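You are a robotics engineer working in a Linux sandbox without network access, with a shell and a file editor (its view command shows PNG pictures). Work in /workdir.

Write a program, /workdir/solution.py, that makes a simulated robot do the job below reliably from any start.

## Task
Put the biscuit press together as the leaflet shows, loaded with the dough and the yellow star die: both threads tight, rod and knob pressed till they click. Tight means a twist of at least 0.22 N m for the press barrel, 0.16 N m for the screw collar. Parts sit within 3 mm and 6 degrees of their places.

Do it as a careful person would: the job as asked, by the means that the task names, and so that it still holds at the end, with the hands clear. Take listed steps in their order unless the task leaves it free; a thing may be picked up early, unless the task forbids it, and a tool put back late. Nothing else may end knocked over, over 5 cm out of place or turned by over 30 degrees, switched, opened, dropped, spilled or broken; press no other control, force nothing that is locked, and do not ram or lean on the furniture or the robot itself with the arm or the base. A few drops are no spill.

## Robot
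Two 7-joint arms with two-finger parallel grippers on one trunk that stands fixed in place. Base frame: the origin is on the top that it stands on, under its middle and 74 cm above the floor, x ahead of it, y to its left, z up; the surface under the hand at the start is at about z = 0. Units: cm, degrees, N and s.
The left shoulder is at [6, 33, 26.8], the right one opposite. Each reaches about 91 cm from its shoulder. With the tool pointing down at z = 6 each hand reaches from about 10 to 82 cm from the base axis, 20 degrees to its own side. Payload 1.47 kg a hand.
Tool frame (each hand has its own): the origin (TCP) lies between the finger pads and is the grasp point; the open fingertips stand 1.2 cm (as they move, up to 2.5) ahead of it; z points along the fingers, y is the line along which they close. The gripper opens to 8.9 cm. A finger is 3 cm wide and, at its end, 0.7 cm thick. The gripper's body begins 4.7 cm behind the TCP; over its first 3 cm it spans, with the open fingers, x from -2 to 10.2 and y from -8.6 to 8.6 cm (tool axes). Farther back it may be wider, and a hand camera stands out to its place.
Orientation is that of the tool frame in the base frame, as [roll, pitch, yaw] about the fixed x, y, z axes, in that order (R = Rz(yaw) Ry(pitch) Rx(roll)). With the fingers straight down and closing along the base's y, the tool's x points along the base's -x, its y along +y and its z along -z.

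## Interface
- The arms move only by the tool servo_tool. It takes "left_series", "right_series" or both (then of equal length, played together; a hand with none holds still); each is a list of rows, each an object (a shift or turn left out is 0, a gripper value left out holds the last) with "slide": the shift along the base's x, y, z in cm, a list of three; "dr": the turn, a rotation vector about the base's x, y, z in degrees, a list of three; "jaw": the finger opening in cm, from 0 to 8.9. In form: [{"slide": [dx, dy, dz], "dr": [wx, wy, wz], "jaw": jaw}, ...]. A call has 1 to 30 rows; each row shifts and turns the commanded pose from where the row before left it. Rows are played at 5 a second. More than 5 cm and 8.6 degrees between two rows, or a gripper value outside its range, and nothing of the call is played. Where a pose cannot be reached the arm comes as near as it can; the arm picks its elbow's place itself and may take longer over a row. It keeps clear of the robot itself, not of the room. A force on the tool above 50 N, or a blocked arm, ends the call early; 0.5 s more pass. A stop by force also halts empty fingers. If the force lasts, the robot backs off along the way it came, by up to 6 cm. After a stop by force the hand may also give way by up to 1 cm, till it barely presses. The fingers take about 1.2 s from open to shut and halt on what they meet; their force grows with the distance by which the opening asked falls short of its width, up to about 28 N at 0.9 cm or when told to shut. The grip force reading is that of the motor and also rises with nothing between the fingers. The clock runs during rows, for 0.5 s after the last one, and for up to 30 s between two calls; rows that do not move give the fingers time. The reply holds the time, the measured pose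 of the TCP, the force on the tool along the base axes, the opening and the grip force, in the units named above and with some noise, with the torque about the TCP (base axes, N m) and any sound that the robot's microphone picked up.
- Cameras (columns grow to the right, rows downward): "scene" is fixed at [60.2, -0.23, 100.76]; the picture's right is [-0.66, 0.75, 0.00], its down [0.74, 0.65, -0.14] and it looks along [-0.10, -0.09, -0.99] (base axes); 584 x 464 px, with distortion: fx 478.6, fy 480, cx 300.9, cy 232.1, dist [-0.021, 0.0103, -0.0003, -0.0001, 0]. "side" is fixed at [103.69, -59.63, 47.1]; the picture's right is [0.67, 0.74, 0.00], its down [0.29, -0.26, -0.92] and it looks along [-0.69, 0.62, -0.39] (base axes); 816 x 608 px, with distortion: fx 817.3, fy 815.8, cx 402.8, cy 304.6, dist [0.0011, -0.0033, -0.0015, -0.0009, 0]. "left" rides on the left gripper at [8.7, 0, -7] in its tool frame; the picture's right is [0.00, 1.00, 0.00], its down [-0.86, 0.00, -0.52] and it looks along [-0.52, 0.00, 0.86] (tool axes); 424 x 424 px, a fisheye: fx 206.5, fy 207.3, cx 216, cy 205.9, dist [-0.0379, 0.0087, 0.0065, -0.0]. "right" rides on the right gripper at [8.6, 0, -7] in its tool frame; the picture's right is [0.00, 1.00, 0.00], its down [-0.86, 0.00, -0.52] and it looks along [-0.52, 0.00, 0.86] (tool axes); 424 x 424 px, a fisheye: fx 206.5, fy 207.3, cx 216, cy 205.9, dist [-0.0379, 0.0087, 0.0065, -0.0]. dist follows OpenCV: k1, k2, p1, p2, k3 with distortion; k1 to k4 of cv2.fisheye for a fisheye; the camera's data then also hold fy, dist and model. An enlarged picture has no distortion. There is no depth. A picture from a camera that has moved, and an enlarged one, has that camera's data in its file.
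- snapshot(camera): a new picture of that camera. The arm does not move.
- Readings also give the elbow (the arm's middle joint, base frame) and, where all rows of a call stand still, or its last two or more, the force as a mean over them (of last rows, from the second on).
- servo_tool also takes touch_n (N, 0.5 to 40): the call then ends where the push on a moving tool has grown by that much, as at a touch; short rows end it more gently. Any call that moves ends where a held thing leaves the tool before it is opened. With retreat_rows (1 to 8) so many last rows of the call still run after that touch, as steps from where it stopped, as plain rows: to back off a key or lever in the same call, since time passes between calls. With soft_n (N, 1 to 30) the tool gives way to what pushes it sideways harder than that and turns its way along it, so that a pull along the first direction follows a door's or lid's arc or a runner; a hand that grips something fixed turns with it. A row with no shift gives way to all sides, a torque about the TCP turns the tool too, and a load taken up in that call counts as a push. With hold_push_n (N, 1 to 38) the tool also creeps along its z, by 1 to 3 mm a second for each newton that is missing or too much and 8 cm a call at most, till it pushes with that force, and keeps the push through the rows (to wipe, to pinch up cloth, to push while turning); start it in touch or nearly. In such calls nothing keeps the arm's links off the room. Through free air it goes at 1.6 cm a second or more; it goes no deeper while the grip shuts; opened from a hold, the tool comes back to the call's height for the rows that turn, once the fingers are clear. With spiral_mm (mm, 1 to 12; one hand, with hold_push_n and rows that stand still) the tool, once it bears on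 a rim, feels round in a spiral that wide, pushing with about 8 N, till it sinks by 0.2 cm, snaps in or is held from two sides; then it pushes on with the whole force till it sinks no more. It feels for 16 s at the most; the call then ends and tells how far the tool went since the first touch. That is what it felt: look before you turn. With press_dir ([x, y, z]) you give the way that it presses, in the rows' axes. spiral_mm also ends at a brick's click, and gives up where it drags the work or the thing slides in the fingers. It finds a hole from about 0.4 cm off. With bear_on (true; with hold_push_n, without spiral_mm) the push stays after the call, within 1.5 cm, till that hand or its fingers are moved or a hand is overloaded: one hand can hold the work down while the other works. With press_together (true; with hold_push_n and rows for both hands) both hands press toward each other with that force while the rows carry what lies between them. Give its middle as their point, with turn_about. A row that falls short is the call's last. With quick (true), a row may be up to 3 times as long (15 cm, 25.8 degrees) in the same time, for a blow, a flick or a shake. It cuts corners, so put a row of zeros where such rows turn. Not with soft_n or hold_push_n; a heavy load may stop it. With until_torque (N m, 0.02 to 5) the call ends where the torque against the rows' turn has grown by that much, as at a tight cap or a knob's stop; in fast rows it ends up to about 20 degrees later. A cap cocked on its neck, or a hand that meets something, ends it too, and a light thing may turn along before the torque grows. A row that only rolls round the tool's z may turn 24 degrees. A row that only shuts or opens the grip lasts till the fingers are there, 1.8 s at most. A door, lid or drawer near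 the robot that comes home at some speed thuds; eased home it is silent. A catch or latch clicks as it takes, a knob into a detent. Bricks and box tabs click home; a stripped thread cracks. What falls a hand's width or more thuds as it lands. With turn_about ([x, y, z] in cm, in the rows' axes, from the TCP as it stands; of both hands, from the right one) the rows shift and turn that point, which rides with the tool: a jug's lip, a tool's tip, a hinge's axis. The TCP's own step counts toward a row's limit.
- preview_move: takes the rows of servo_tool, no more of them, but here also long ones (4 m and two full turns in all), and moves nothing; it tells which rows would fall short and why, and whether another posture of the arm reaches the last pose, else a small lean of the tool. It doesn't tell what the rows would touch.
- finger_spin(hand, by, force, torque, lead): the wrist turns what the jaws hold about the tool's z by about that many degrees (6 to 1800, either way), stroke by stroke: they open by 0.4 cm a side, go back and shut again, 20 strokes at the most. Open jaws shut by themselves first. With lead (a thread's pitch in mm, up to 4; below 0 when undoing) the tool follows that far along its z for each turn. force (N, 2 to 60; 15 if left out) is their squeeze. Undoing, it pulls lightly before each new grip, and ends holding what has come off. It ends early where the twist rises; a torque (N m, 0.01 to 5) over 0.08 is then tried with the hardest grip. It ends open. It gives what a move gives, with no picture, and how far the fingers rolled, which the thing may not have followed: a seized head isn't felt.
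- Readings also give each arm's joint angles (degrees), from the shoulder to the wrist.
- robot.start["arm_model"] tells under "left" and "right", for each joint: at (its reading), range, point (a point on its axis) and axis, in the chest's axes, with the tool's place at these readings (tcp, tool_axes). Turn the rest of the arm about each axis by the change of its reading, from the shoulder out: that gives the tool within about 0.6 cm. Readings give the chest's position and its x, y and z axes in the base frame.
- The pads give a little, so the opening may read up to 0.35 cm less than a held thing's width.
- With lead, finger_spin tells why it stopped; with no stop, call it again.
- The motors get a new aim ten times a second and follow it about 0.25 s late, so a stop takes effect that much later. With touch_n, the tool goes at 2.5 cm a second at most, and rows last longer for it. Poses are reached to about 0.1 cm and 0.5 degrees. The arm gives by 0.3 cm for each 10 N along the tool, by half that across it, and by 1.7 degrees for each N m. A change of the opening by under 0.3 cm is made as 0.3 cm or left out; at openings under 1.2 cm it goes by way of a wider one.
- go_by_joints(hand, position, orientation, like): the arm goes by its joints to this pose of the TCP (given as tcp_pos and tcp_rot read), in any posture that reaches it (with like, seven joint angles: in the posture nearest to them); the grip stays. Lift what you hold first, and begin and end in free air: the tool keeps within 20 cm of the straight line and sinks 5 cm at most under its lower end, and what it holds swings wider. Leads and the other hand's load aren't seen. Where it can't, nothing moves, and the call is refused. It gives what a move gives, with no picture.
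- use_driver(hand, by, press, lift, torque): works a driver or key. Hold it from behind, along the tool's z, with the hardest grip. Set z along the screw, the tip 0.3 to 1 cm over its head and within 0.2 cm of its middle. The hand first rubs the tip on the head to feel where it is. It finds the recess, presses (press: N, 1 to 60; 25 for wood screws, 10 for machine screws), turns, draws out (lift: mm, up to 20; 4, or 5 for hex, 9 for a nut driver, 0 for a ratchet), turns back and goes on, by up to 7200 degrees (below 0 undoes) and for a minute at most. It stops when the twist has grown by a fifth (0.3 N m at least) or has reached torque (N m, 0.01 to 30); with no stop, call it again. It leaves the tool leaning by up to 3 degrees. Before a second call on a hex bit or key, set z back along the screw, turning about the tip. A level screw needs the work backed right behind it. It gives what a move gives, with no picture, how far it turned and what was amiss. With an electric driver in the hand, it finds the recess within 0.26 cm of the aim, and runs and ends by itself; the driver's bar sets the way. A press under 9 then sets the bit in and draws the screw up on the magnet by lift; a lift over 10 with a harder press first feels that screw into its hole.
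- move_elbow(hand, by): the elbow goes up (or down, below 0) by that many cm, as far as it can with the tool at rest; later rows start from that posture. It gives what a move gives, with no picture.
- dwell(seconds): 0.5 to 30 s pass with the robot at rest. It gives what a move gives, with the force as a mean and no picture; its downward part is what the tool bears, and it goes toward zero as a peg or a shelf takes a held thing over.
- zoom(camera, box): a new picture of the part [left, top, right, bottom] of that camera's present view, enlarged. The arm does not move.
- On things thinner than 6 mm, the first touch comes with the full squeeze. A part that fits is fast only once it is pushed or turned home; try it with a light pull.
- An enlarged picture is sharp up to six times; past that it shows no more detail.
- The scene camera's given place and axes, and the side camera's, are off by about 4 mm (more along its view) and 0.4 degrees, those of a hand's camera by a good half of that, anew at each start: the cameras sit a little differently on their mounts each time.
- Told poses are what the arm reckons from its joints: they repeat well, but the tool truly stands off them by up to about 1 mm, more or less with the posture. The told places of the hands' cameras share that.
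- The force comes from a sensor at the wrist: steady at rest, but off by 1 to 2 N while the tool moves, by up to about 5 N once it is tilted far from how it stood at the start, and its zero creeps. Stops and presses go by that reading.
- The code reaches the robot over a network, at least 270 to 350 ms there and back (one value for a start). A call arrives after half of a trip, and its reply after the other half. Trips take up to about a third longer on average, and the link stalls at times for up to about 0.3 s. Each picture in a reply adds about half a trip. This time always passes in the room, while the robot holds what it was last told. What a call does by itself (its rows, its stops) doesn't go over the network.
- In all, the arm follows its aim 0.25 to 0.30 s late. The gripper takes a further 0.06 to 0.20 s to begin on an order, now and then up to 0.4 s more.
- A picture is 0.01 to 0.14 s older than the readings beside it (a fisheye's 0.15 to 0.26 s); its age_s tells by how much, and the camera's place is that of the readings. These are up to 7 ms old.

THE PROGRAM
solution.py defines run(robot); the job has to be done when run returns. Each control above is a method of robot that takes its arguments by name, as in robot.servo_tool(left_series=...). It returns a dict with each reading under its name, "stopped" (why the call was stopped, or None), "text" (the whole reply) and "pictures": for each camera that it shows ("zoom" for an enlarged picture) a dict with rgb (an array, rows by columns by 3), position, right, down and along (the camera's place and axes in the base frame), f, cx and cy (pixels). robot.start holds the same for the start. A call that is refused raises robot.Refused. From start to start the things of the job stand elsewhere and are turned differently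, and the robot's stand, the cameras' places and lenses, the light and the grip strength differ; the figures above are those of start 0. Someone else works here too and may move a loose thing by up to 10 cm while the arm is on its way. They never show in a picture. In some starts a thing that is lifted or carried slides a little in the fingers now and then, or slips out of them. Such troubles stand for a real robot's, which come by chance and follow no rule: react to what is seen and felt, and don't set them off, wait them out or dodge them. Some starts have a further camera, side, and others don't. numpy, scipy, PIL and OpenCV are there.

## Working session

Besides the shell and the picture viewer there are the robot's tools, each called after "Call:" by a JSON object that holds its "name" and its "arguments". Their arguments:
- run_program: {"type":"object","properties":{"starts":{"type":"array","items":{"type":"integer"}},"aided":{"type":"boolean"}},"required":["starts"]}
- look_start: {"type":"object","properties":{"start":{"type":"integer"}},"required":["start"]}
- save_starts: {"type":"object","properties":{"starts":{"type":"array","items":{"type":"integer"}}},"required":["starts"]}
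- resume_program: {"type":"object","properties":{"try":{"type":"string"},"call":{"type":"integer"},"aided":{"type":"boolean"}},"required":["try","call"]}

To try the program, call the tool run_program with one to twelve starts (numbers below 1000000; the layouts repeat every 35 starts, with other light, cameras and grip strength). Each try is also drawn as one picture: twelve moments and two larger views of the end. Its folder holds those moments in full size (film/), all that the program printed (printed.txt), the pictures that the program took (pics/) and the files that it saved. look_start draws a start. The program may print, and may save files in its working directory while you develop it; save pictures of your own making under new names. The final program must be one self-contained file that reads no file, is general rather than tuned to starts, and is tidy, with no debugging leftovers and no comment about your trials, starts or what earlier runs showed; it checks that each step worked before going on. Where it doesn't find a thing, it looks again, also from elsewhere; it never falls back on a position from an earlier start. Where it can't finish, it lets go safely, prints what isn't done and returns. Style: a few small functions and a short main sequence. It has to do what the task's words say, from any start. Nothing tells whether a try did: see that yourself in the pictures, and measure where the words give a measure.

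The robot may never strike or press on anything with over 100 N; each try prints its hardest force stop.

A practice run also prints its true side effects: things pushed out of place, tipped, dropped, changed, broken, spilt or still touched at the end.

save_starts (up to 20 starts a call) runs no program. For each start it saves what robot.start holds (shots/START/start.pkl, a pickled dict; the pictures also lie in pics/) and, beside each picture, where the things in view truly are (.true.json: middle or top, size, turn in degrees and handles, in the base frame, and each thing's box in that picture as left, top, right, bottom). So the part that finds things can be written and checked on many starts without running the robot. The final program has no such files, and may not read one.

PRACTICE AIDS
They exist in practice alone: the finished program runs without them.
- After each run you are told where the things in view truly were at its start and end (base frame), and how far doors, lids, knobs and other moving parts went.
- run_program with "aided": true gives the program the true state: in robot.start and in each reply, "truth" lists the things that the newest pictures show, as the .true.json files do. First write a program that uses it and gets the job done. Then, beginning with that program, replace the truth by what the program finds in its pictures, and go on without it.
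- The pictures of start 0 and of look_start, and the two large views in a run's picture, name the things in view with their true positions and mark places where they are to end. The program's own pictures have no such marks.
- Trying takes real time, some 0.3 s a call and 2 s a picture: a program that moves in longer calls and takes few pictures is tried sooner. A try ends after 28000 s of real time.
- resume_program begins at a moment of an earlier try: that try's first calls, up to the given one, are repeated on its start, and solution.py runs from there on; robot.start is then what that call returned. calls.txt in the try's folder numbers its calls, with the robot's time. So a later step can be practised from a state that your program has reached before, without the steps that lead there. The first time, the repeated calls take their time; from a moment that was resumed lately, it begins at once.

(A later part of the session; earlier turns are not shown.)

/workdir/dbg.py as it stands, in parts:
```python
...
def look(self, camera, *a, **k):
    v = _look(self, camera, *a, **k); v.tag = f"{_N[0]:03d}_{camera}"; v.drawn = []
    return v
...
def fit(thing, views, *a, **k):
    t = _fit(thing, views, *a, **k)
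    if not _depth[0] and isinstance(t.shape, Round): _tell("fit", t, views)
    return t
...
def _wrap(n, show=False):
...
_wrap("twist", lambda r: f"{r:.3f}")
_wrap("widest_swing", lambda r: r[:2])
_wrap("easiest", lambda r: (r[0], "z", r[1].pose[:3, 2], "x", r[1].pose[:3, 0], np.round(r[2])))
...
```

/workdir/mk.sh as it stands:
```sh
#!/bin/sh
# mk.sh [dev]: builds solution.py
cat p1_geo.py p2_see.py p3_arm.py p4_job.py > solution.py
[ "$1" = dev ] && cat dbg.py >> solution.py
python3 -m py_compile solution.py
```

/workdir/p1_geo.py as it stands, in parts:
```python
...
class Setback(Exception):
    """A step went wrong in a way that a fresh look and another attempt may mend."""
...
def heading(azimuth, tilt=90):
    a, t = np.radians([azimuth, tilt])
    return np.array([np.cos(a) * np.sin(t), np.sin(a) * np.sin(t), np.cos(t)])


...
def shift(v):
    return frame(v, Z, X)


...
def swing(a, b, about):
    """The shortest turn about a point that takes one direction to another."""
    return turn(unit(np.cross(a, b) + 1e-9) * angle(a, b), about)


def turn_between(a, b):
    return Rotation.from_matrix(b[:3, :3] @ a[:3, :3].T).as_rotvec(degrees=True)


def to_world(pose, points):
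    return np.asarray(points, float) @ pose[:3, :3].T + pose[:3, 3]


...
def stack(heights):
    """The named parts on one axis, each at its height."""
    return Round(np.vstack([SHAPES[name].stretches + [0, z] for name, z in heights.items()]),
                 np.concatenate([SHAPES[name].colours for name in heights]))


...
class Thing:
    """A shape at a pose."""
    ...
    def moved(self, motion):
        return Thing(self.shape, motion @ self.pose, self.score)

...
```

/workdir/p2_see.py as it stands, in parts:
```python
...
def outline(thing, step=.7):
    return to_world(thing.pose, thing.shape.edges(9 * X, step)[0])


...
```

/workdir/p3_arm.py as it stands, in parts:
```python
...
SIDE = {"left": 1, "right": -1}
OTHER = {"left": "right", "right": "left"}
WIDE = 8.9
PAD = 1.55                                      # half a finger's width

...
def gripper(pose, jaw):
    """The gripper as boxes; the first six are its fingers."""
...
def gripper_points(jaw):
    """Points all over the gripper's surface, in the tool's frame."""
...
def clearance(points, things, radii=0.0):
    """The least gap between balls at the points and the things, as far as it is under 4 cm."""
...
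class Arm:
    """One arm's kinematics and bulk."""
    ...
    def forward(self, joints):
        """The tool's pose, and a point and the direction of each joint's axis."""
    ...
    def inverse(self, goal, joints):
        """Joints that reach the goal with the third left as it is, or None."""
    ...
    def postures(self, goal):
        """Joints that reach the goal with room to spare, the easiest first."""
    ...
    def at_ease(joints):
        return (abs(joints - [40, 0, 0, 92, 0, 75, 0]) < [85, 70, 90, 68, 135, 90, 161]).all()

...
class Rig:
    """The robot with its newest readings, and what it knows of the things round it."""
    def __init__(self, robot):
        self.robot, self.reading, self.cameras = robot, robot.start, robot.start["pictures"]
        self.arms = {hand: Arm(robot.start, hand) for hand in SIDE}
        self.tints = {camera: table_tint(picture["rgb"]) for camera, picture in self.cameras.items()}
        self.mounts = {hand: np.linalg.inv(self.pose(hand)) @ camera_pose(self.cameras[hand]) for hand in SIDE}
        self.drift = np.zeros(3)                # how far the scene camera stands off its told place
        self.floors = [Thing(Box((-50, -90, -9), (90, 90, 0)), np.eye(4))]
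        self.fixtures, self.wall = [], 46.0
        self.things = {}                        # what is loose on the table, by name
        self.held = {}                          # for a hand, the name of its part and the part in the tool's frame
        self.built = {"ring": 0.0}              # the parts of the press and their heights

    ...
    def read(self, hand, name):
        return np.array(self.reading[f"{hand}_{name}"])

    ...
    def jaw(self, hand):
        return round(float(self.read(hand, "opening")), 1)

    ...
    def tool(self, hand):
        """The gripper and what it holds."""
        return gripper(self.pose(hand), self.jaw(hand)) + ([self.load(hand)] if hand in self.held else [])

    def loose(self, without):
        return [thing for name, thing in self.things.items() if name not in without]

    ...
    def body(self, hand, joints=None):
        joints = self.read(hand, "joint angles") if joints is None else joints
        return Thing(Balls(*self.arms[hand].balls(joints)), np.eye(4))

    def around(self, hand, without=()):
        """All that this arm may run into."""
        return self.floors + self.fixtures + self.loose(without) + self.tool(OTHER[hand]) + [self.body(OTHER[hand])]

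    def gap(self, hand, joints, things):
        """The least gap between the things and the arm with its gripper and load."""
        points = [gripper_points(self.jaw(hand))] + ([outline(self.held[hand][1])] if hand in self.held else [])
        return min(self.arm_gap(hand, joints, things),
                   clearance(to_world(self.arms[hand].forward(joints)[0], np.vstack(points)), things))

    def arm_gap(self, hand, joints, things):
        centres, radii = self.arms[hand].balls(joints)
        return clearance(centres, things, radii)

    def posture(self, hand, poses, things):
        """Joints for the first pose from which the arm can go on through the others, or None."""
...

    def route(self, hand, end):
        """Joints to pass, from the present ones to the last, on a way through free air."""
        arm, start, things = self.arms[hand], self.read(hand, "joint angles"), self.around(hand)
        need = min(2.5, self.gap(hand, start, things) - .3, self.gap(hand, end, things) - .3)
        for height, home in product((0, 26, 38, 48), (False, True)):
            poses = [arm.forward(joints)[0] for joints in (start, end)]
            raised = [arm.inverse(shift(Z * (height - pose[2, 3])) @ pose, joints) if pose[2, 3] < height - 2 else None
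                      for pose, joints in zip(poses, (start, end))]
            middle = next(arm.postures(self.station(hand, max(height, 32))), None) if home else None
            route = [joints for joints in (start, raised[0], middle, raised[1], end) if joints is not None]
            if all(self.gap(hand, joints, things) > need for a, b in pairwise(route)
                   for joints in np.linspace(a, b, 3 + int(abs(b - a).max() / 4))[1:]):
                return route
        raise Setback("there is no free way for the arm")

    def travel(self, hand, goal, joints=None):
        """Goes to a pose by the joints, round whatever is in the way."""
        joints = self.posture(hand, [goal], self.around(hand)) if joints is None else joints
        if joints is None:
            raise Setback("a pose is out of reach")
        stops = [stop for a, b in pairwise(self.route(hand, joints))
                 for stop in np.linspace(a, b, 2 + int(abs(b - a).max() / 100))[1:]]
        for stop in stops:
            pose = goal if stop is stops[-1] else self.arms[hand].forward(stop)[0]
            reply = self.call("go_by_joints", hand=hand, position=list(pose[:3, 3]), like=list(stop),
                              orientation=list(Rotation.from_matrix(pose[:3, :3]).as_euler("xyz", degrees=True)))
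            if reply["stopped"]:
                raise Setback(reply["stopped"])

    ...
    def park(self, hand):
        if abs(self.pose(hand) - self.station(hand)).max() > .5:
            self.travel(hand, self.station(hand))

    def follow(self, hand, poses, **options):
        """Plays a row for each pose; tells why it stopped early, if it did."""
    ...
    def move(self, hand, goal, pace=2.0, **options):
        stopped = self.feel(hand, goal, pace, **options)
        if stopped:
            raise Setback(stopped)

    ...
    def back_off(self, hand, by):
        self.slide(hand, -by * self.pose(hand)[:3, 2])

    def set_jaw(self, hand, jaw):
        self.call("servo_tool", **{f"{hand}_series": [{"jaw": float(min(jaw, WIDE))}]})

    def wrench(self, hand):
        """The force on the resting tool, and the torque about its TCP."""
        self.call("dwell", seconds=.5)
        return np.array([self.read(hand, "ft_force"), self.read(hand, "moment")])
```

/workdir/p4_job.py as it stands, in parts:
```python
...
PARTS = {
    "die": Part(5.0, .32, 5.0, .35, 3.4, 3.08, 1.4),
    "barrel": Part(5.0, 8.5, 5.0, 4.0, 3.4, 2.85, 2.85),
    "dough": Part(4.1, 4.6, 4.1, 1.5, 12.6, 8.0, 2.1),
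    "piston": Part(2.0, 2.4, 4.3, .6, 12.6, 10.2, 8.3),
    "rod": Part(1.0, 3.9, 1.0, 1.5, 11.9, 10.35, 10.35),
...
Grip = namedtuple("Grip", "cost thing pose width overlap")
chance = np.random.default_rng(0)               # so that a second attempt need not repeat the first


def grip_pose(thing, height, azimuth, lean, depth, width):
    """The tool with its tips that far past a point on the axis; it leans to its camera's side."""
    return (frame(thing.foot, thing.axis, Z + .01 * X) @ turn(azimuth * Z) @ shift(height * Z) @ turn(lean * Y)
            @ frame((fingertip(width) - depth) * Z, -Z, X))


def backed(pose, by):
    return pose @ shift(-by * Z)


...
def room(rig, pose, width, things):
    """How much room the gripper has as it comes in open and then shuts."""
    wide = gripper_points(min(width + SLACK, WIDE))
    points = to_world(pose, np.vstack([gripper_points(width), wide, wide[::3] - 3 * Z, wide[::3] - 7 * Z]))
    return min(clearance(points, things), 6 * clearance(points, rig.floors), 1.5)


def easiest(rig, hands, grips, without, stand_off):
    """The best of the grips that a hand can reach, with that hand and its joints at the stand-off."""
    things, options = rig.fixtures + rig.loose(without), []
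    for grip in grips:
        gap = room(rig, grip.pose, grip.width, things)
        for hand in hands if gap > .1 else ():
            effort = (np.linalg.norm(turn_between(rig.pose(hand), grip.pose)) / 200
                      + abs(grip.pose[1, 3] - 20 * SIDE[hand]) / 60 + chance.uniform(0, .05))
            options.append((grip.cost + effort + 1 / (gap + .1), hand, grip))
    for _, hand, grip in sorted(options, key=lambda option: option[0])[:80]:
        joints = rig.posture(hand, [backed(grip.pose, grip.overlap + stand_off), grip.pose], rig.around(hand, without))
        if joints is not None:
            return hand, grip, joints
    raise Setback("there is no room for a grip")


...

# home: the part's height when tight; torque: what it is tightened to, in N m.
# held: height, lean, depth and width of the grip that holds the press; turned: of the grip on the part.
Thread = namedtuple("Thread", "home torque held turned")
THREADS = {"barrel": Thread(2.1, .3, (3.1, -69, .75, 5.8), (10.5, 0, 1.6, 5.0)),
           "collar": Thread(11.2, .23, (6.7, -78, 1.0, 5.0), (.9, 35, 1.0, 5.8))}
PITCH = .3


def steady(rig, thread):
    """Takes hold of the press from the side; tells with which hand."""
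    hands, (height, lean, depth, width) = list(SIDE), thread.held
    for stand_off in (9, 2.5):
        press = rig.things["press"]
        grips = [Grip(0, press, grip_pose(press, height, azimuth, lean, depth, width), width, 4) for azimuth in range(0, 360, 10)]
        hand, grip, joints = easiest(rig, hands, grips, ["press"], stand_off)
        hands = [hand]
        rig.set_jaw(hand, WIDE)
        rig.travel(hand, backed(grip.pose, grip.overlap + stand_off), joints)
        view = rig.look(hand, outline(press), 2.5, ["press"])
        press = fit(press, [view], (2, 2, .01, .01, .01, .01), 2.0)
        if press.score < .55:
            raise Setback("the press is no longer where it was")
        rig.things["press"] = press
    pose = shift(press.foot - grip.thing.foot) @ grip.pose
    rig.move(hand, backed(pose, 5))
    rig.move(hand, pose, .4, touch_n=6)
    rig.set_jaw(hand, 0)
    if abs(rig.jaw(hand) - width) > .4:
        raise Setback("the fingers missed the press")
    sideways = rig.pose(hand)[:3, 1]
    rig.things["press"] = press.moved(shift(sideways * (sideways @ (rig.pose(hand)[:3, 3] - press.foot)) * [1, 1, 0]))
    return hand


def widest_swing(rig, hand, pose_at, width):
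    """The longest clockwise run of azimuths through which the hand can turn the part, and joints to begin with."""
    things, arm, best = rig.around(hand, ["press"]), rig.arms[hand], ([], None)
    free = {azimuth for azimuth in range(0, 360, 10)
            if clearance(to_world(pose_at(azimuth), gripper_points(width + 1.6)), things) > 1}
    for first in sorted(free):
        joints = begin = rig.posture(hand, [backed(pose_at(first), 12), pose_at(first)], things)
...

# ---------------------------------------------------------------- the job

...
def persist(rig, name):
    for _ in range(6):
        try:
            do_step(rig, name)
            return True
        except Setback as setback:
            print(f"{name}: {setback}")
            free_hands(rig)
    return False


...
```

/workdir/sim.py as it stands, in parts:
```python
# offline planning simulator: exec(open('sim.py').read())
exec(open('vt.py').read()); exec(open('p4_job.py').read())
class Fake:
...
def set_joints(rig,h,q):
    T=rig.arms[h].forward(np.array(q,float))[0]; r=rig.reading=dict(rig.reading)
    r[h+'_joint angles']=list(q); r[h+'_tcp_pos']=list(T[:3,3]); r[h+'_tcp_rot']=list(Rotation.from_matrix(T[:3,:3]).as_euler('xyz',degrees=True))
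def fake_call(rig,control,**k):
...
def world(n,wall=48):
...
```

```bash
cd /workdir && cat > /tmp/c.py <<'E'
exec(open('sim.py').read())
import time
def setup(n,name,d=(0,0,0)):
    r=world(n); order=list(PARTS); th=THREADS[name]
    for k in order[:order.index(name)+1]:
        r.built[k]=PARTS[k].seat; r.things.pop(k,None)
    if name=='collar': r.built['barrel']=2.1
    press=r.things['press']=Thing(stack(r.built),shift(d)@r.things['press'].pose)
    return r,press,th
for n in (3,9,2):
    r,press,th=setup(n,'barrel'); height,lean,depth,width=th.held
    print(n,{k:np.round(t.foot,0).tolist() for k,t in r.things.items()})
    for haz in range(-140,150,10):
        pose=grip_pose(press,height,haz+180,lean,depth,width); h='left' if haz>0 else 'right'
        g=room(r,pose,width,r.fixtures+r.loose(['press']))
        if g>.1:
            qs=list(r.arms[h].postures(backed(pose,13)))
            print('  ',haz,'%.2f'%g,r.posture(h,[backed(pose,13),pose],r.around(h,['press'])) is not None,[(np.round(q).astype(int).tolist(),round(r.arm_gap(h,q,r.around(h,['press'])),1)) for q in qs[:2]])
r,press,th=setup(0,'collar'); height,lean,depth,width=th.held
grips=[Grip(0,press,grip_pose(press,height,a,lean,depth,width),width,4) for a in range(0,360,10)]
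hand,grip,q=easiest(r,list(SIDE),grips,['press'],9); print(hand,q,r.gap(hand,q,r.around(hand)))
a=r.read(hand,'joint angles')
for j in np.linspace(a,q,15): print(np.round(j),r.arms[hand].forward(j)[0][:3,3],r.gap(hand,j,r.floors),r.gap(hand,j,r.fixtures),r.gap(hand,j,r.loose([])))
E
python3 - < /tmp/c.py
```

```text
3 {'press': [47.0, -5.0, 0.0], 'dough': [39.0, -19.0, 1.0], 'piston': [36.0, 21.0, 1.0], 'spring': [55.0, 24.0, 1.0], 'rod': [37.0, 26.0, 1.0], 'collar': [45.0, 20.0, 1.0], 'knob': [47.0, 30.0, 1.0], 'blue die': [56.0, -23.0, 2.0], 'pink die': [52.0, -35.0, 2.0]}
   -70 1.07 True [([-7, 39, 0, 105, 57, 87, -148], np.float64(1.3)), ([-7, 39, 0, 105, 57, 87, -148], np.float64(1.3))]
   -60 1.24 True [([-4, 48, 0, 89, 51, 96, -145], np.float64(0.9)), ([-4, 48, 0, 89, 51, 96, -145], np.float64(0.9))]
   -50 1.50 False [([-1, 58, 0, 71, 47, 105, -143], np.float64(0.0)), ([-1, 58, 0, 71, 47, 105, -143], np.float64(0.0))]
   -40 1.50 False []
   -30 1.50 False []
   -20 1.50 False []
   -10 1.50 False []
   0 1.50 False []
   10 1.50 False []
   20 1.50 False []
   30 1.50 False []
   40 1.50 False []
   50 1.50 True [([8, 59, 0, 69, 54, 99, -137], 4.0), ([8, 59, 0, 69, 54, 99, -137], 4.0)]
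   60 1.50 True [([6, 48, 0, 90, 59, 89, -142], 4.0), ([6, 48, 0, 90, 59, 89, -142], 4.0)]
   70 1.50 True [([5, 39, 0, 106, 66, 81, -145], np.float64(2.5)), ([5, 39, 0, 106, 66, 81, -145], np.float64(2.5))]
   80 1.50 True [([5, 31, 0, 120, 75, 74, -150], np.float64(2.7)), ([5, 31, 0, 120, 75, 74, -150], np.float64(2.7))]
   90 1.50 True [([6, 24, 0, 132, 87, 68, -154], 4.0), ([6, 23, 0, 132, 87, 68, -154], 4.0)]
   100 1.50 False [([9, 17, 0, 143, 101, 64, -159], np.float64(0.6)), ([9, 17, 0, 143, 101, 64, -159], np.float64(0.6))]
   110 1.50 False []
   120 1.50 False []
   130 1.50 False []
   140 1.50 False []
9 {'press': [43.0, -6.0, 0.0], 'dough': [37.0, -16.0, 2.0], 'piston': [55.0, 8.0, 1.0], 'spring': [39.0, 15.0, 1.0], 'rod': [39.0, 21.0, 1.0], 'collar': [51.0, 16.0, 1.0], 'knob': [61.0, 24.0, 0.0], 'blue die': [54.0, -18.0, 2.0], 'pink die': [57.0, -30.0, 2.0]}
   -50 0.11 False [([-1, 50, 0, 84, 46, 101, -147], np.float64(1.7)), ([-1, 50, 0, 84, 46, 101, -147], np.float64(1.7))]
   -40 0.11 False [([2, 61, 0, 65, 42, 111, -144], np.float64(0.5)), ([2, 61, 0, 65, 42, 111, -144], np.float64(0.5))]
   -30 1.48 False []
   -20 1.50 False []
   -10 1.50 False []
   0 1.50 False []
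   10 1.50 False []
   20 1.50 False []
   30 1.03 False []
   40 0.87 False [([12, 64, 0, 60, 50, 106, -137], 4.0), ([12, 64, 0, 60, 50, 106, -137], 4.0)]
   60 0.84 False [([8, 42, 0, 100, 60, 86, -145], 4.0), ([8, 42, 0, 100, 60, 86, -145], 4.0)]
   70 1.21 False [([6, 34, 0, 115, 68, 79, -149], 4.0), ([6, 34, 0, 115, 68, 79, -149], 4.0)]
   80 1.50 False [([6, 26, 0, 128, 77, 73, -153], 4.0), ([6, 26, 0, 128, 77, 73, -153], 4.0)]
   90 0.38 False [([8, 19, 0, 139, 89, 68, -157], np.float64(-0.4)), ([8, 19, 0, 139, 89, 68, -157], np.float64(-0.4))]
   110 0.39 False []
   120 1.02 False []
   130 0.30 False []
2 {'press': [43.0, -2.0, 0.0], 'dough': [53.0, -14.0, 1.0], 'piston': [38.0, 9.0, 1.0], 'spring': [54.0, 20.0, 1.0], 'rod': [37.0, 25.0, 1.0], 'collar': [42.0, 19.0, 1.0], 'knob': [48.0, 27.0, 1.0], 'blue die': [59.0, -17.0, 2.0], 'pink die': [59.0, -29.0, 2.0]}
   -140 0.15 False []
   -130 0.91 False []
   -120 1.50 False []
   -110 1.50 False []
   -100 0.85 False []
   0 1.15 False []
   10 1.50 False []
   20 1.50 False []
   30 1.50 False []
   40 1.50 True [([8, 62, 0, 63, 47, 108, -140], 4.0), ([8, 62, 0, 63, 47, 108, -140], 4.0)]
   50 1.01 True [([6, 51, 0, 84, 51, 97, -143], 4.0), ([6, 51, 0, 84, 51, 97, -143], 4.0)]
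   60 0.60 False [([3, 42, 0, 100, 57, 89, -146], np.float64(2.4)), ([3, 42, 0, 100, 57, 89, -146], np.float64(2.4))]
   80 0.39 False [([1, 26, 0, 128, 73, 75, -153], np.float64(3.8)), ([1, 26, 0, 128, 73, 75, -153], np.float64(3.8))]
right [ 68.56  61.06   0.    67.86 -46.15 116.08 144.99] 1.6117621146444066
[-10. -36.   0. 134.  -0.  82. -10.] [ 35. -38.  32.] 4.0 2.3541529199762685 4.0
[ -4. -29.   0. 129.  -3.  85.   1.] [ 36.66 -36.62  31.52] 4.0 3.031354111040301 4.0
[  1. -22.   0. 124.  -7.  87.  12.] [ 38.39 -34.99  30.88] 4.0 3.713579035709878 4.0
[  7. -15.   0. 120. -10.  90.  23.] [ 40.13 -33.06  30.06] 4.0 4.0 4.0
[ 13.  -8.   0. 115. -13.  92.  34.] [ 41.8  -30.82  29.05] 4.0 4.0 4.0
[ 18.  -2.   0. 110. -16.  94.  45.] [ 43.34 -28.24  27.84] 4.0 4.0 4.0
[ 24.   5.   0. 106. -20.  97.  57.] [ 44.65 -25.34  26.45] 4.0 4.0 4.0
[ 29.  12.   0. 101. -23.  99.  68.] [ 45.66 -22.16  24.87] 4.0 4.0 4.0
[ 35.  19.   0.  96. -26. 102.  79.] [ 46.29 -18.72  23.11] 4.0 4.0 4.0
[ 41.  26.   0.  91. -30. 104.  90.] [ 46.49 -15.11  21.19] 4.0 3.8103939808307725 2.3166367465165756
[ 46.  33.   0.  87. -33. 106. 101.] [ 46.19 -11.4   19.11] 4.0 3.3383289840685872 1.5303981464059382
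[ 52.  40.   0.  82. -36. 109. 112.] [45.37 -7.67 16.9 ] 4.0 2.921142881336273 1.4238463565865538
[ 57.  47.   0.  77. -40. 111. 123.] [44.01 -4.03 14.57] 4.0 2.37064055589025 3.66967223078268
[ 63.  54.   0.  73. -43. 114. 134.] [42.13 -0.57 12.15] 4.0 1.8896203872662483 4.0
[ 69.  61.   0.  68. -46. 116. 145.] [39.73  2.59  9.66] 4.0 1.6117621146444066 4.0
```

```bash
cd /workdir && cat > /tmp/c.py <<'E'
exec(open('sim.py').read())
import time
def setup(n,name,d=(0,0,0)):
    r=world(n); order=list(PARTS); th=THREADS[name]
    for k in order[:order.index(name)+1]:
        r.built[k]=PARTS[k].seat; r.things.pop(k,None)
    if name=='collar': r.built['barrel']=2.1
    press=r.things['press']=Thing(stack(r.built),shift(d)@r.things['press'].pose)
    return r,press,th
def best(r,press,lean):
    out=[]
    for haz in range(-120,130,10):
        pose=grip_pose(press,3.1,haz+180,lean,.75,5.8); h='left' if haz>0 else 'right'
        g=room(r,pose,5.8,r.fixtures+r.loose(['press']))
        if g<.3 or abs(haz)<20: continue
        m=-9
        for q in r.arms[h].postures(pose):
            q2=r.arms[h].inverse(backed(pose,8),q)
            if q2 is not None: m=max(m,min(r.arm_gap(h,j,r.around(h,['press'])) for j in (q,q2)))
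            if m>2.9: break
        if m>1: out.append((min(g*2,m),haz))
    return out
rng=np.random.default_rng(1)
for lean in (-69,-60,-55):
    print(lean,[ (n,len(o),round(float(max(o)[0]),1) if o else None) for n in range(20) for o in [best(*setup(n,'barrel')[:2],lean)]])
bad={-69:0,-60:0,-55:0};tot=0
for n in range(20):
    for k in range(3):
        r,press,th=setup(n,'barrel',heading(rng.uniform(0,360))*rng.uniform(4,10))
        if clearance(outline(press),r.fixtures+r.loose(['press'])+r.floors[1:])<.3: continue
        tot+=1
        for lean in bad: bad[lean]+=not best(r,press,lean)
print(bad,tot)
E
python3 - < /tmp/c.py; grep -h -i "moved\|someone" runs/*/calls.txt runs/*/printed.txt 2>/dev/null | head
```

```text
-69 [(0, 6, 3.0), (1, 4, 2.1), (2, 4, 3.0), (3, 9, 3.0), (4, 6, 2.4), (5, 7, 2.2), (6, 11, 3.0), (7, 7, 3.0), (8, 7, 3.0), (9, 2, 1.9), (10, 8, 3.0), (11, 4, 2.9), (12, 2, 1.9), (13, 4, 1.7), (14, 3, 2.9), (15, 6, 3.0), (16, 4, 2.9), (17, 7, 2.6), (18, 1, 1.7), (19, 10, 2.9)]
-60 [(0, 16, 3.0), (1, 13, 3.0), (2, 11, 3.0), (3, 13, 3.0), (4, 13, 3.0), (5, 17, 3.0), (6, 18, 3.0), (7, 12, 3.0), (8, 14, 3.0), (9, 14, 3.0), (10, 16, 3.0), (11, 12, 3.0), (12, 12, 3.0), (13, 17, 3.0), (14, 10, 3.0), (15, 12, 3.0), (16, 10, 3.0), (17, 14, 3.0), (18, 8, 3.0), (19, 17, 3.0)]
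-55 [(0, 18, 3.0), (1, 15, 3.0), (2, 15, 3.0), (3, 16, 3.0), (4, 17, 3.0), (5, 19, 3.0), (6, 19, 3.0), (7, 14, 3.0), (8, 17, 3.0), (9, 18, 3.0), (10, 18, 3.0), (11, 19, 3.0), (12, 17, 3.0), (13, 17, 3.0), (14, 11, 3.0), (15, 12, 3.0), (16, 12, 3.0), (17, 17, 3.0), (18, 10, 3.0), (19, 18, 3.0)]
{-69: 0, -60: 0, -55: 0} 52
Refused: it found no way there; nothing moved
```

```bash
cd /workdir && python3 - <<'E'
s=open('p4_job.py').read()
s=s.replace('''THREADS = {"barrel": Thread(2.1, .3, (3.1, -69, .75, 5.8), (10.5, 0, 1.6, 5.0)),
           "collar": Thread(11.2, .23, (6.7, -78, 1.0, 5.0), (.9, 35, 1.0, 5.8))}''','''THREADS = {"barrel": Thread(2.1, .3, (3.2, -62, .75, 5.8), (9.6, 35, 1.0, 5.0)),
           "collar": Thread(11.2, .23, (5.8, -68, .9, 5.0), (.9, 35, 1.0, 5.8))}''')
s=s.replace("abs(grip.pose[1, 3] - 20 * SIDE[hand]) / 60","abs(backed(grip.pose, 25)[1, 3] - 25 * SIDE[hand]) / 60")
open('p4_job.py','w').write(s)
E
cat > /tmp/c.py <<'E'
exec(open('sim.py').read())
import time
def trial(n,name,d=(0,0,0)):
    r=world(n); order=list(PARTS); th=THREADS[name]
    for k in order[:order.index(name)+1]:
        r.built[k]=PARTS[k].seat; r.things.pop(k,None)
    if name=='collar': r.built['barrel']=2.1
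    press=r.things['press']=Thing(stack(r.built),shift(d)@r.things['press'].pose)
    if clearance(outline(press),r.fixtures+r.loose(['press'])+r.floors[1:])<.3: return None
    height,lean,depth,width=th.held
    grips=[Grip(2*abs(heading(a)[0]),press,grip_pose(press,height,a,lean,depth,width),width,4) for a in range(0,360,10)]
    try: hand,grip,q=easiest(r,list(SIDE),grips,['press'],9)
    except Setback as e: return 'NOHOLD'
    try: r.set_jaw(hand,WIDE); r.travel(hand,backed(grip.pose,13),q); r.move(hand,grip.pose); r.set_jaw(hand,width)
    except Setback as e: return 'NOWAY'
    own=clearance(to_world(grip.pose,gripper_points(WIDE)),[press])
    height,lean,depth,width=th.turned
    pose_at=lambda a: grip_pose(press,r.built[name]+height,a,lean,depth,width)
    try: a,b,q2=widest_swing(r,OTHER[hand],pose_at,width)
    except Setback as e: return 'NOSWING',hand,np.round(np.degrees(np.arctan2(-grip.pose[1,2],-grip.pose[0,2])))
    try: r.set_jaw(OTHER[hand],width+1.6); r.travel(OTHER[hand],backed(pose_at(a),12),q2)
    except Setback as e: return 'NOWAY2'
    return hand[0],int(np.degrees(np.arctan2(-grip.pose[1,2],-grip.pose[0,2]))),a,a-b,round(float(own),1),int(q[6])
rng=np.random.default_rng(1)
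for n in range(20):
    t=time.time(); print(n,trial(n,'barrel'),trial(n,'collar'),[(trial(n,'barrel',d),trial(n,'collar',d)) for k in range(1) for d in [heading(rng.uniform(0,360))*rng.uniform(6,10)]])
E
python3 - < /tmp/c.py
```

```text
0 NOWAY2 ('l', 89, 330, 110, 1.9, -150) [(('l', 70, 280, 30, 1.3, -146), ('l', 80, 320, 70, 1.9, -152))]
1 ('l', 89, 300, 50, 1.3, -146) NOWAY2 [(('r', -90, 110, 50, 1.3, -140), 'NOWAY2')]
2 ('l', 80, 290, 50, 1.3, -147) ('r', -90, 130, 100, 1.9, -153) [(None, ('r', -90, 120, 80, 1.9, -153))]
3 ('l', 89, 300, 50, 1.3, -146) NOWAY2 [(('l', 89, 300, 50, 1.3, -142), 'NOWAY2')]
4 ('l', 89, 300, 50, 1.3, -148) ('r', -90, 130, 100, 1.9, -151) [(None, ('r', -90, 120, 90, 1.9, -156))]
5 NOWAY2 NOWAY2 [(('l', 89, 300, 50, 1.3, -144), 'NOWAY2')]
6 ('r', -90, 110, 50, 1.3, -149) ('l', 89, 330, 100, 1.9, -152) [(None, None)]
7 ('r', -90, 110, 50, 1.3, -149) ('r', -90, 130, 100, 1.9, -151) [(None, None)]
8 ('l', 89, 300, 50, 1.3, -150) ('l', 89, 330, 100, 1.9, -152) [(('r', -90, 110, 50, 1.3, -144), ('r', -90, 140, 110, 1.9, -147))]
9 ('l', 89, 300, 50, 1.3, -149) NOWAY2 [('NOWAY2', ('r', -90, 130, 100, 1.9, -151))]
10 ('l', 89, 300, 50, 1.3, -148) NOWAY2 [(('l', 89, 300, 50, 1.3, -146), ('l', 89, 330, 100, 1.9, -150))]
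11 NOWAY2 NOWAY2 [(('NOSWING', 'right', np.float64(-40.0)), 'NOWAY')]
12 ('l', 70, 280, 50, 1.3, -145) ('l', 89, 330, 100, 1.9, -152) [(('l', 89, 300, 50, 1.3, -143), 'NOWAY2')]
13 NOWAY2 ('l', 89, 330, 100, 1.9, -149) [(('r', -80, 120, 50, 1.3, -149), ('l', 89, 320, 90, 1.9, -153))]
14 ('l', 89, 300, 50, 1.3, -149) ('l', 89, 330, 100, 1.9, -152) [(None, None)]
15 ('l', 89, 300, 60, 1.3, -150) ('l', 89, 330, 100, 1.9, -153) [(('l', 70, 280, 30, 1.3, -149), ('r', -80, 110, 70, 1.9, -156))]
16 ('l', 80, 290, 50, 1.3, -147) ('r', -90, 130, 100, 1.9, -152) [(('l', 80, 290, 40, 1.3, -149), 'NOWAY')]
17 NOWAY2 NOWAY2 [(('l', 70, 280, 30, 1.3, -144), ('l', 80, 320, 70, 1.9, -151))]
18 ('l', 89, 300, 50, 1.3, -146) NOWAY2 [('NOWAY2', 'NOWAY2')]
19 ('l', 89, 300, 50, 1.3, -149) ('r', -90, 130, 100, 1.9, -151) [(('l', 70, 280, 50, 1.3, -149), 'NOWAY')]
```

```bash
cd /workdir && cat > /tmp/c.py <<'E'
exec(open('sim.py').read())
press=Thing(stack({'ring':0,'barrel':2.85}),np.eye(4))
for hl in (-62,-65,-68):
  H=gripper(grip_pose(press,3.2,90,hl,.75,5.8),5.8)
  for lean,h,d in ((0,10.5,1.6),(35,9.6,1.0),(45,9.6,.8),(45,9.3,.8),(55,9.6,.8),(55,8.5,.8),(55,7,.8),(45,7,.8)):
    ok=[a for a in range(0,90,5) if clearance(to_world(grip_pose(press,2.85+h,90+a,lean,d,5),gripper_points(6.4)),H)>.7]
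    P=to_world(grip_pose(press,2.1+h,90,lean,d,5),gripper_points(6.4))
    print(hl,lean,h,d,'half swing',max([a for a in ok if all(b in ok for b in range(0,a,5))],default=None),'lowest %.1f'%P[np.hypot(P[:,0],P[:,1])>8,2].min(), 'own %.1f'%clearance(P,[press]))
E
python3 - < /tmp/c.py
```

```text
-62 0 10.5 1.6 half swing 20 lowest 17.8 own 0.7
-62 35 9.6 1.0 half swing 35 lowest 11.9 own 0.7
-62 45 9.6 0.8 half swing 35 lowest 9.7 own 0.7
-62 45 9.3 0.8 half swing 40 lowest 9.4 own 0.7
-62 55 9.6 0.8 half swing 35 lowest 7.3 own 0.7
-62 55 8.5 0.8 half swing 55 lowest 6.2 own 0.7
-62 55 7 0.8 half swing 60 lowest 4.7 own 0.7
-62 45 7 0.8 half swing 60 lowest 7.1 own 0.7
-65 0 10.5 1.6 half swing 20 lowest 17.8 own 0.7
-65 35 9.6 1.0 half swing 40 lowest 11.9 own 0.7
-65 45 9.6 0.8 half swing 40 lowest 9.7 own 0.7
-65 45 9.3 0.8 half swing 45 lowest 9.4 own 0.7
-65 55 9.6 0.8 half swing 40 lowest 7.3 own 0.7
-65 55 8.5 0.8 half swing 55 lowest 6.2 own 0.7
-65 55 7 0.8 half swing 70 lowest 4.7 own 0.7
-65 45 7 0.8 half swing 70 lowest 7.1 own 0.7
-68 0 10.5 1.6 half swing 25 lowest 17.8 own 0.7
-68 35 9.6 1.0 half swing 45 lowest 11.9 own 0.7
-68 45 9.6 0.8 half swing 50 lowest 9.7 own 0.7
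-68 45 9.3 0.8 half swing 50 lowest 9.4 own 0.7
-68 55 9.6 0.8 half swing 50 lowest 7.3 own 0.7
-68 55 8.5 0.8 half swing 60 lowest 6.2 own 0.7
-68 55 7 0.8 half swing 80 lowest 4.7 own 0.7
-68 45 7 0.8 half swing 75 lowest 7.1 own 0.7
```

```bash
cd /workdir && python3 - <<'E'
s=open('p4_job.py').read()
a=s.index("# home: the part's height when tight"); b=s.index("# ---------------------------------------------------------------- the job")
new='''# home: the part's height when tight; torque: what it is tightened to, in N m.
# held: height, lean, depth and width of the grip that holds the press; turned: of the grip on the part.
Thread = namedtuple("Thread", "home torque held turned")
THREADS = {"barrel": Thread(2.1, .31, (3.2, -65, .75, 5.8), (8.0, 45, .9, 5.0)),
           "collar": Thread(11.2, .24, (5.8, -70, .9, 5.0), (.9, 35, 1.0, 5.8))}
PITCH = .3


def turning_pose(rig, name, azimuth):
    height, *rest = THREADS[name].turned
    return grip_pose(rig.things["press"], rig.built[name] + height, azimuth, *rest)


def steady(rig, name):
    """Takes hold of the press from the side; tells with which hand."""
    hands, (height, lean, depth, width) = list(SIDE), THREADS[name].held
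    things, azimuths = rig.fixtures + rig.loose(["press"]), np.arange(0, 360, 10)
    blocked = np.array([clearance(to_world(turning_pose(rig, name, a), gripper_points(WIDE)), things) < 1 for a in azimuths])
    costs = [2 * abs(heading(a)[0]) + blocked @ np.cos(np.radians(azimuths - a)).clip(0) ** 3 for a in azimuths]
    for stand_off in (8, 2.5):
        press = rig.things["press"]
        grips = [Grip(cost, press, grip_pose(press, height, azimuth, lean, depth, width), width, 4)
                 for cost, azimuth in zip(costs, azimuths)]
        hand, grip, joints = easiest(rig, hands, grips, ["press"], stand_off)
        hands = [hand]
        rig.set_jaw(hand, WIDE)
        rig.travel(hand, backed(grip.pose, grip.overlap + stand_off), joints)
        view = rig.look(hand, outline(press), 2.5, ["press"])
        press = fit(press, [view], (2, 2, .01, .01, .01, .01), 2.0)
        if press.score < .55:
            raise Setback("the press is no longer where it was")
        rig.things["press"] = press
    pose = shift(press.foot - grip.thing.foot) @ grip.pose
    rig.move(hand, backed(pose, 5))
    rig.move(hand, pose, .4, touch_n=6)
    rig.set_jaw(hand, 0)
    if abs(rig.jaw(hand) - width) > .4:
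        raise Setback("the fingers missed the press")
    sideways = rig.pose(hand)[:3, 1]
    rig.things["press"] = press.moved(shift(sideways * (sideways @ (rig.pose(hand)[:3, 3] - press.foot)) * [1, 1, 0]))
    return hand


def free_swing(rig, hand, name, middle):
    """The azimuths between which the hand can swing round the part, and joints to come in at the middle."""
    things, pose = rig.around(hand, ["press"]), turning_pose(rig, name, middle)
    start, ends = rig.posture(hand, [backed(pose, 11), pose], things), [middle, middle]
    for k, step in enumerate((10, -10) if start is not None and rig.gap(hand, start, things) > 2.5 else ()):
        joints = start
        for azimuth in middle + step * np.arange(7):
            joints = rig.arms[hand].inverse(turning_pose(rig, name, azimuth), joints)
            if (joints is None or abs(joints[6]) > 125 or rig.arm_gap(hand, joints, things) < 2
                    or rig.gap(hand, joints, things) < .8):
                break
            ends[k] = azimuth
    return ends[0], middle, ends[1], start


def swing_round(rig, hand, name, start, end, step, **options):
    """Swings the hand round the press; tells at which azimuth it stopped."""
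    azimuths = np.linspace(start, end, 2 + int(abs(end - start) / step))[1:]
    rig.follow(hand, [turning_pose(rig, name, azimuth) for azimuth in azimuths], **options)
    return start + turn_between(turning_pose(rig, name, start), rig.pose(hand))[2]


def twist(rig, hand, rest):
    """The torque about the press's axis that the hand bears, beyond what it bore at rest."""
    force, torque = rig.wrench(hand) - rest
    return abs(torque[2] + np.cross(rig.pose(hand)[:3, 3] - rig.things["press"].foot, force)[2] / 100)


def stroke(rig, hand, name, first, last):
    """Grips the part and turns it on till the swing ends or it is tight; tells where, and if it is."""
    thread, rest = THREADS[name], rig.wrench(OTHER[hand])
    rig.set_jaw(hand, 0)
    if abs(rig.jaw(hand) - thread.turned[-1]) > .4:
        raise Setback(f"the fingers missed the {name}")
    now, torque = first, 0
    for _ in range(40):
        if torque > thread.torque or now < last + (3 if torque < .1 else -6):
            break
        before, now = now, (swing_round(rig, hand, name, now, last, 2.5, until_torque=.15) if torque < .1 else
                            swing_round(rig, hand, name, now, now - 1.5, 2))
        rig.built[name] = max(thread.home, rig.built[name] - PITCH * (before - now) / 360)
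        torque = twist(rig, OTHER[hand], rest)
    return now, torque > thread.torque


def tighten(rig, name):
    """One hand holds the press while the other screws the part down, stroke by stroke."""
    holder = steady(rig, name)
    hand, (x, y, _), wide = OTHER[holder], rig.pose(holder)[:3, 2], THREADS[name].turned[-1] + 1.6
    rig.set_jaw(hand, wide)
    swings = [free_swing(rig, hand, name, np.degrees(np.arctan2(y, x)) + off) for off in (0, 20, -20, 40, -40)]
    first, now, last, joints = max(swings, key=lambda swing: swing[0] - swing[2])
    if first - last < 30:
        raise Setback("there is no room to turn the part")
    middle, tight = now, 0
    rig.travel(hand, backed(turning_pose(rig, name, middle), 11), joints)
    rig.move(hand, turning_pose(rig, name, middle), .5, touch_n=6)
    for _ in range(int(1600 / (first - last))):
        start = first if not tight else middle
        swing_round(rig, hand, name, now, start, 6)
        now, felt = stroke(rig, hand, name, start, last)
        tight = tight + 1 if felt else 0
        rig.set_jaw(hand, wide)
        if tight == 2:
            break
    else:
        raise Setback(f"the {name} did not come tight")
    swing_round(rig, hand, name, now, middle, 6)
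    rig.back_off(hand, 11)
    rig.park(hand)
    rig.set_jaw(holder, WIDE)
    rig.back_off(holder, 9)
    rig.built[name] = THREADS[name].home
    rig.things["press"] = Thing(stack(rig.built), rig.things["press"].pose)


'''
open('p4_job.py','w').write(s[:a]+new+s[b:])
d=open('dbg.py').read()
d=d.replace('_wrap("widest_swing", lambda r: r[:2])','_wrap("free_swing", lambda r: np.round(r[:3]))')
open('dbg.py','w').write(d)
E
sh mk.sh dev && cat > /tmp/c.py <<'E'
exec(open('sim.py').read())
import time
def trial(n,name,d=(0,0,0)):
    r=world(n); order=list(PARTS); th=THREADS[name]
    for k in order[:order.index(name)+1]:
        r.built[k]=PARTS[k].seat; r.things.pop(k,None)
    if name=='collar': r.built['barrel']=2.1
    press=r.things['press']=Thing(stack(r.built),shift(d)@r.things['press'].pose)
    if clearance(outline(press),r.fixtures+r.loose(['press'])+r.floors[1:])<.3: return None
    r.look=lambda *a,**k:None
    globals()['fit']=lambda t,*a:Thing(t.shape,t.pose,1)
    sj=r.set_jaw; r.set_jaw=lambda h,j: sj(h,j or th.held[-1])
    try: holder=steady(r,name)
    except Setback as e: return str(e)
    hand=OTHER[holder]; x,y,_=r.pose(holder)[:3,2]; r.set_jaw(hand,th.turned[-1]+1.6)
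    f,m,l,q=max([free_swing(r,hand,name,np.degrees(np.arctan2(y,x))+o) for o in (0,20,-20,40,-40)],key=lambda s:s[0]-s[2])
    if f-l<30: return 'NOSWING'
    try: r.travel(hand,backed(turning_pose(r,name,m),11),q)
    except Setback as e: return 'NOWAY2'
    return holder[0],int(m),int(f-l)
rng=np.random.default_rng(1)
for n in range(20):
    t=time.time(); print(n,trial(n,'barrel'),trial(n,'collar'),[(trial(n,'barrel',d),trial(n,'collar',d)) for k in range(2) for d in [heading(rng.uniform(0,360))*rng.uniform(6,10)]])
E
python3 - < /tmp/c.py
```

```text
0 ('r', 90, 120) ('r', 90, 90) [(('l', -90, 40), ('l', -80, 70)), (('r', 90, 100), ('r', 90, 100))]
1 ('l', -90, 100) ('l', -90, 100) [(('l', -90, 120), ('r', 90, 120)), (('l', -90, 109), ('l', -90, 110))]
2 ('l', -100, 90) ('r', 90, 100) [(('l', -80, 70), 'there is no free way for the arm'), (None, None)]
3 ('l', -90, 120) ('l', -90, 110) [('NOWAY2', ('l', -90, 100)), (('l', -90, 119), ('l', -90, 100))]
4 ('l', -90, 99) ('l', -90, 100) [(('r', 90, 109), ('r', 90, 110)), (('r', 90, 120), 'there is no free way for the arm')]
5 ('r', 90, 119) ('r', 90, 90) [(('l', -90, 110), ('l', -90, 110)), (('r', 100, 60), ('r', 100, 80))]
6 ('r', 90, 100) ('l', -90, 100) [(('r', 90, 119), ('r', 90, 99)), (('r', 99, 80), 'NOWAY2')]
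7 ('r', 90, 100) ('r', 90, 99) [(None, None), (('r', 69, 99), ('r', 90, 110))]
8 ('l', -90, 119) ('l', -90, 99) [(('l', -100, 60), ('l', -90, 80)), (('l', -80, 60), ('l', -100, 70))]
9 ('l', -100, 120) ('r', 90, 90) [(('r', 80, 110), ('r', 90, 100)), (('l', -100, 40), ('r', 110, 70))]
10 ('l', -100, 100) ('l', -90, 100) [(('l', -60, 70), 'NOSWING'), (('l', -80, 60), ('l', -80, 70))]
11 NOWAY2 ('r', 90, 90) [(('r', 89, 100), ('r', 89, 80)), ('NOSWING', 'there is no free way for the arm')]
12 ('l', -120, 70) ('l', -90, 100) [(None, None), (('l', -90, 80), ('l', -90, 90))]
13 ('r', 90, 110) ('r', 90, 99) [(None, None), (('r', 90, 110), 'there is no free way for the arm')]
14 ('l', -90, 100) ('l', -90, 99) [(('l', -90, 110), ('l', -90, 109)), (('l', -90, 110), ('l', -90, 109))]
15 ('l', -100, 90) ('l', -90, 100) [(('l', -110, 120), ('r', 90, 100)), (('l', -80, 60), 'there is no free way for the arm')]
16 ('l', -110, 80) ('r', 90, 100) [(None, None), (None, None)]
17 NOWAY2 NOWAY2 [(('l', -90, 109), ('r', 90, 70)), (('r', 90, 120), ('r', 90, 90))]
18 ('l', -90, 119) ('l', -90, 110) [(None, None), (('l', -90, 119), ('l', -90, 120))]
19 ('l', -90, 100) ('r', 90, 100) [(('l', -90, 120), ('l', -90, 100)), (('l', -90, 110), ('l', -90, 109))]
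```

```bash
cd /workdir && sed -i '/^rng=/,$d' /tmp/c.py && cat >> /tmp/c.py <<'E'
_route=Rig.route
def route(self,hand,end):
    try: return _route(self,hand,end)
    except Setback:
        a=self.read(hand,'joint angles'); print(hand,np.round(a),np.round(end))
        ot=self.tool(OTHER[hand])+[self.body(OTHER[hand])]
        for j in np.linspace(a,end,9): print('  ',self.arms[hand].forward(j)[0][:3,3],['%.1f'%self.gap(hand,j,t) for t in (self.floors,self.fixtures[:1],self.fixtures[1:],self.loose([]),ot)], '%.1f'%self.arm_gap(hand,j,self.fixtures[:1]))
        raise
Rig.route=route
print(trial(11,'barrel'),trial(17,'collar'))
E
python3 - < /tmp/c.py
```

```text
left [ -0. -37.   0. 135.   0.  83.  -0.] [ 34.  -6.   0. 140.  71.  33.  75.]
   [35.   33.   31.99] ['4.0', '4.0', '3.0', '4.0', '4.0'] 4.0
   [37.46 27.23 30.57] ['4.0', '4.0', '2.7', '4.0', '4.0'] 4.0
   [39.28 21.68 29.46] ['4.0', '4.0', '2.1', '4.0', '4.0'] 4.0
   [40.63 16.55 28.49] ['4.0', '4.0', '1.9', '4.0', '4.0'] 4.0
   [41.65 11.97 27.48] ['4.0', '4.0', '2.1', '4.0', '4.0'] 4.0
   [42.4   8.04 26.21] ['4.0', '4.0', '2.5', '4.0', '4.0'] 4.0
   [42.9   4.79 24.53] ['4.0', '4.0', '3.3', '4.0', '4.0'] 4.0
   [43.11  2.26 22.33] ['4.0', '4.0', '4.0', '4.0', '4.0'] 4.0
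   [42.95  0.49 19.58] ['4.0', '4.0', '4.0', '4.0', '4.0'] 4.0
left [ -0. -37.   0. 134.   0.  83.  -0.] [ 43.  -6.   0. 134.  43.  30. 109.]
   [35.   33.   31.99] ['4.0', '4.0', '3.0', '4.0', '4.0'] 4.0
   [37.83 27.9  31.  ] ['4.0', '4.0', '2.4', '4.0', '4.0'] 4.0
   [39.92 22.64 30.08] ['4.0', '4.0', '1.8', '4.0', '4.0'] 4.0
   [41.34 17.38 29.19] ['4.0', '4.0', '1.5', '4.0', '4.0'] 4.0
   [42.16 12.26 28.26] ['4.0', '4.0', '1.7', '4.0', '4.0'] 4.0
   [42.43  7.41 27.21] ['4.0', '4.0', '2.4', '4.0', '4.0'] 4.0
   [42.24  2.9  25.98] ['4.0', '4.0', '3.4', '4.0', '4.0'] 4.0
   [41.63 -1.17 24.51] ['4.0', '4.0', '4.0', '4.0', '4.0'] 4.0
   [40.66 -4.76 22.77] ['4.0', '4.0', '4.0', '4.0', '4.0'] 4.0
NOWAY2 NOWAY2
```

```bash
cd /workdir && python3 - <<'E'
s=open('p3_arm.py').read()
a=s.index("    def route(self, hand, end):"); b=s.index("    def travel(self")
s=s[:a]+'''    def routes(self, hand, start, end):
        """Ways from some joints to others: straight, then over the top, then round by chance."""
        arm = self.arms[hand]
        for spread, height in product([0] + [25] * 8, (0, 26, 38, 48)):
            poses = [arm.forward(joints)[0] for joints in (start, end)]
            up, down = (arm.inverse(shift(Z * max(height - pose[2, 3], 0)) @ pose, joints)
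                        for pose, joints in zip(poses, (start, end)))
            if up is not None and down is not None:
                via = (up + down) / 2 + CHANCE.uniform(-spread, spread, 7) * [1, 1, 1, 1, 0, 1, 0]
                if not spread or Arm.at_ease(via):
                    route = [start, up, *[via] * bool(spread), down, end]
                    yield [start] + [b for a, b in pairwise(route) if abs(b - a).max() > 3 or b is end]

    def route(self, hand, end):
        """Joints to pass, from the present ones to the last, on a way through free air."""
        start, things = self.read(hand, "joint angles"), self.around(hand)
        least = min(self.gap(hand, joints, things) for joints in (start, end)) - .3
        for need in (2.5, 1.0):
            for route in self.routes(hand, start, end):
                if all(self.gap(hand, joints, things) > min(need, least) for a, b in pairwise(route)
                       for joints in np.linspace(a, b, 3 + int(abs(b - a).max() / 4))[1:]):
                    return route
        raise Setback("there is no free way for the arm")

'''+s[b:]
s=s.replace('''PAD = 1.55 ''','''CHANCE = np.random.default_rng(0)               # so that a second attempt need not repeat the first
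PAD = 1.55 ''')
s=s.replace("yield [start] + [b for a, b in pairwise(route) if abs(b - a).max() > 3 or b is end]","yield [start, *(via for via in route[1:-1] if min(abs(via - ends).max() for ends in (start, end)) > 3), end]")
s=s.replace('''                    route = [start, up, *[via] * bool(spread), down, end]
                    yield [start, *(via for via in route[1:-1] if min(abs(via - ends).max() for ends in (start, end)) > 3), end]''','''                    stops = [up, via, down] if spread else [up, down]
                    yield [start, *(stop for stop in stops if abs(stop - [start, end]).max(1).min() > 3), end]''')
open('p3_arm.py','w').write(s)
s=open('p4_job.py').read()
s=s.replace("chance = np.random.default_rng(0)               # so that a second attempt need not repeat the first\n","").replace("chance.uniform(0, .05)","CHANCE.uniform(0, .05 + .5 * rig.setbacks)")
s=s.replace('''    for _ in range(6):
        try:
            do_step''','''    for rig.setbacks in range(8):
        try:
            do_step''')
open('p4_job.py','w').write(s)
s=open('p3_arm.py').read()
s=s.replace('''        self.built = {"ring": 0.0} ''','''        self.setbacks = 0                       # in the present step
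        self.built = {"ring": 0.0} ''')
open('p3_arm.py','w').write(s)
E
sh mk.sh dev; sed -i '/^_route=/,$d' /tmp/c.py && cat >> /tmp/c.py <<'E'
rng=np.random.default_rng(1)
for n in range(20):
    t=time.time(); R=[trial(n,'barrel'),trial(n,'collar')]+[trial(n,k,d) for _ in range(2) for d in [heading(rng.uniform(0,360))*rng.uniform(6,10)] for k in THREADS]
    print(n,[x for x in R if isinstance(x,str)],'%.0f'%(time.time()-t),end='; ')
E
python3 - < /tmp/c.py
```

```text
0 [] 3; 1 [] 3; 2 [] 3; 3 [] 3; 4 [] 3; 5 [] 3; 6 [] 3; 7 [] 2; 8 [] 3; 9 [] 3; 10 ['NOSWING'] 3; 11 ['NOSWING'] 4; 12 [] 2; 13 [] 2; 14 [] 3; 15 [] 3; 16 [] 1; 17 [] 3; 18 [] 2; 19 [] 3; 
```

Call:
{"name": "run_program", "arguments": {"starts": [5], "aided": true}}

```text
start 5: the program ran to its end; ended at 686 s after 337 calls; force stops 0; side effects: press rod is still touched; picture: runs/014_start5/film.png
truly, at the start (base frame, cm): press foot ring middle [46.7, -4.3, 1.7], turned 65.0 degrees; star die middle [50.4, -27.8, 2.4], turned 95.0 degrees; chilled dough log middle [40.1, -26.2, 4.1], turned 73.0 degrees; piston middle [55.1, 9.5, 2.8], turned 9.0 degrees; long spring middle [35.0, 12.5, 3.8], turned 76.0 degrees; press barrel middle [42.7, -35.1, 3.5], turned 84.0 degrees; plunger rod middle [37.7, 20.8, 6.3], turned 95.0 degrees; screw collar middle [43.7, 18.3, 2.3], turned -30.0 degrees; palm knob middle [45.9, 27.7, 1.6], turned 166.0 degrees; plunger board middle [46.0, 16.5, 1.7], turned 95.0 degrees; biscuit press leaflet middle [19.4, 0.0, 13.3], turned 93.0 degrees; flower die middle [53.9, -21.5, 2.4], turned 95.0 degrees; die board middle [45.9, -28.3, 1.0], turned 95.0 degrees; heart die middle [54.9, -33.5, 2.4], turned 95.0 degrees
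truly, at the end (base frame, cm): press foot ring middle [46.8, -4.1, 1.7], turned 62.0 degrees; star die middle [46.8, -4.0, 1.8], turned -142.0 degrees; chilled dough log middle [46.9, -4.3, 5.2], turned 111.0 degrees; piston middle [46.8, -4.1, 10.1], turned -30.0 degrees; long spring middle [35.0, 12.6, 3.8], turned 75.0 degrees; press barrel middle [46.8, -4.1, 7.4], turned -94.0 degrees; plunger rod middle [35.1, 37.9, 30.8], turned 96.0 degrees; screw collar middle [43.7, 18.4, 2.3], turned -30.0 degrees; palm knob middle [45.9, 27.7, 1.6], turned 166.0 degrees; die board middle [45.9, -28.3, 1.0], turned 95.0 degrees; heart die middle [54.9, -33.5, 2.4], turned 95.0 degrees; flower die middle [53.9, -21.5, 2.4], turned 95.0 degrees; plunger board middle [46.0, 16.6, 1.7], turned 94.0 degrees
rod: the rod is not seen over the press
rod: the rod is not seen over the press
rod: the rod is not seen over the press
rod: the rod is not seen over the press
rod: the rod is not seen over the press
rod: the rod is not seen over the press
rod: the rod is not seen over the press
rod: the rod is not seen over the press
Not done: rod, collar, spring, knob.
```

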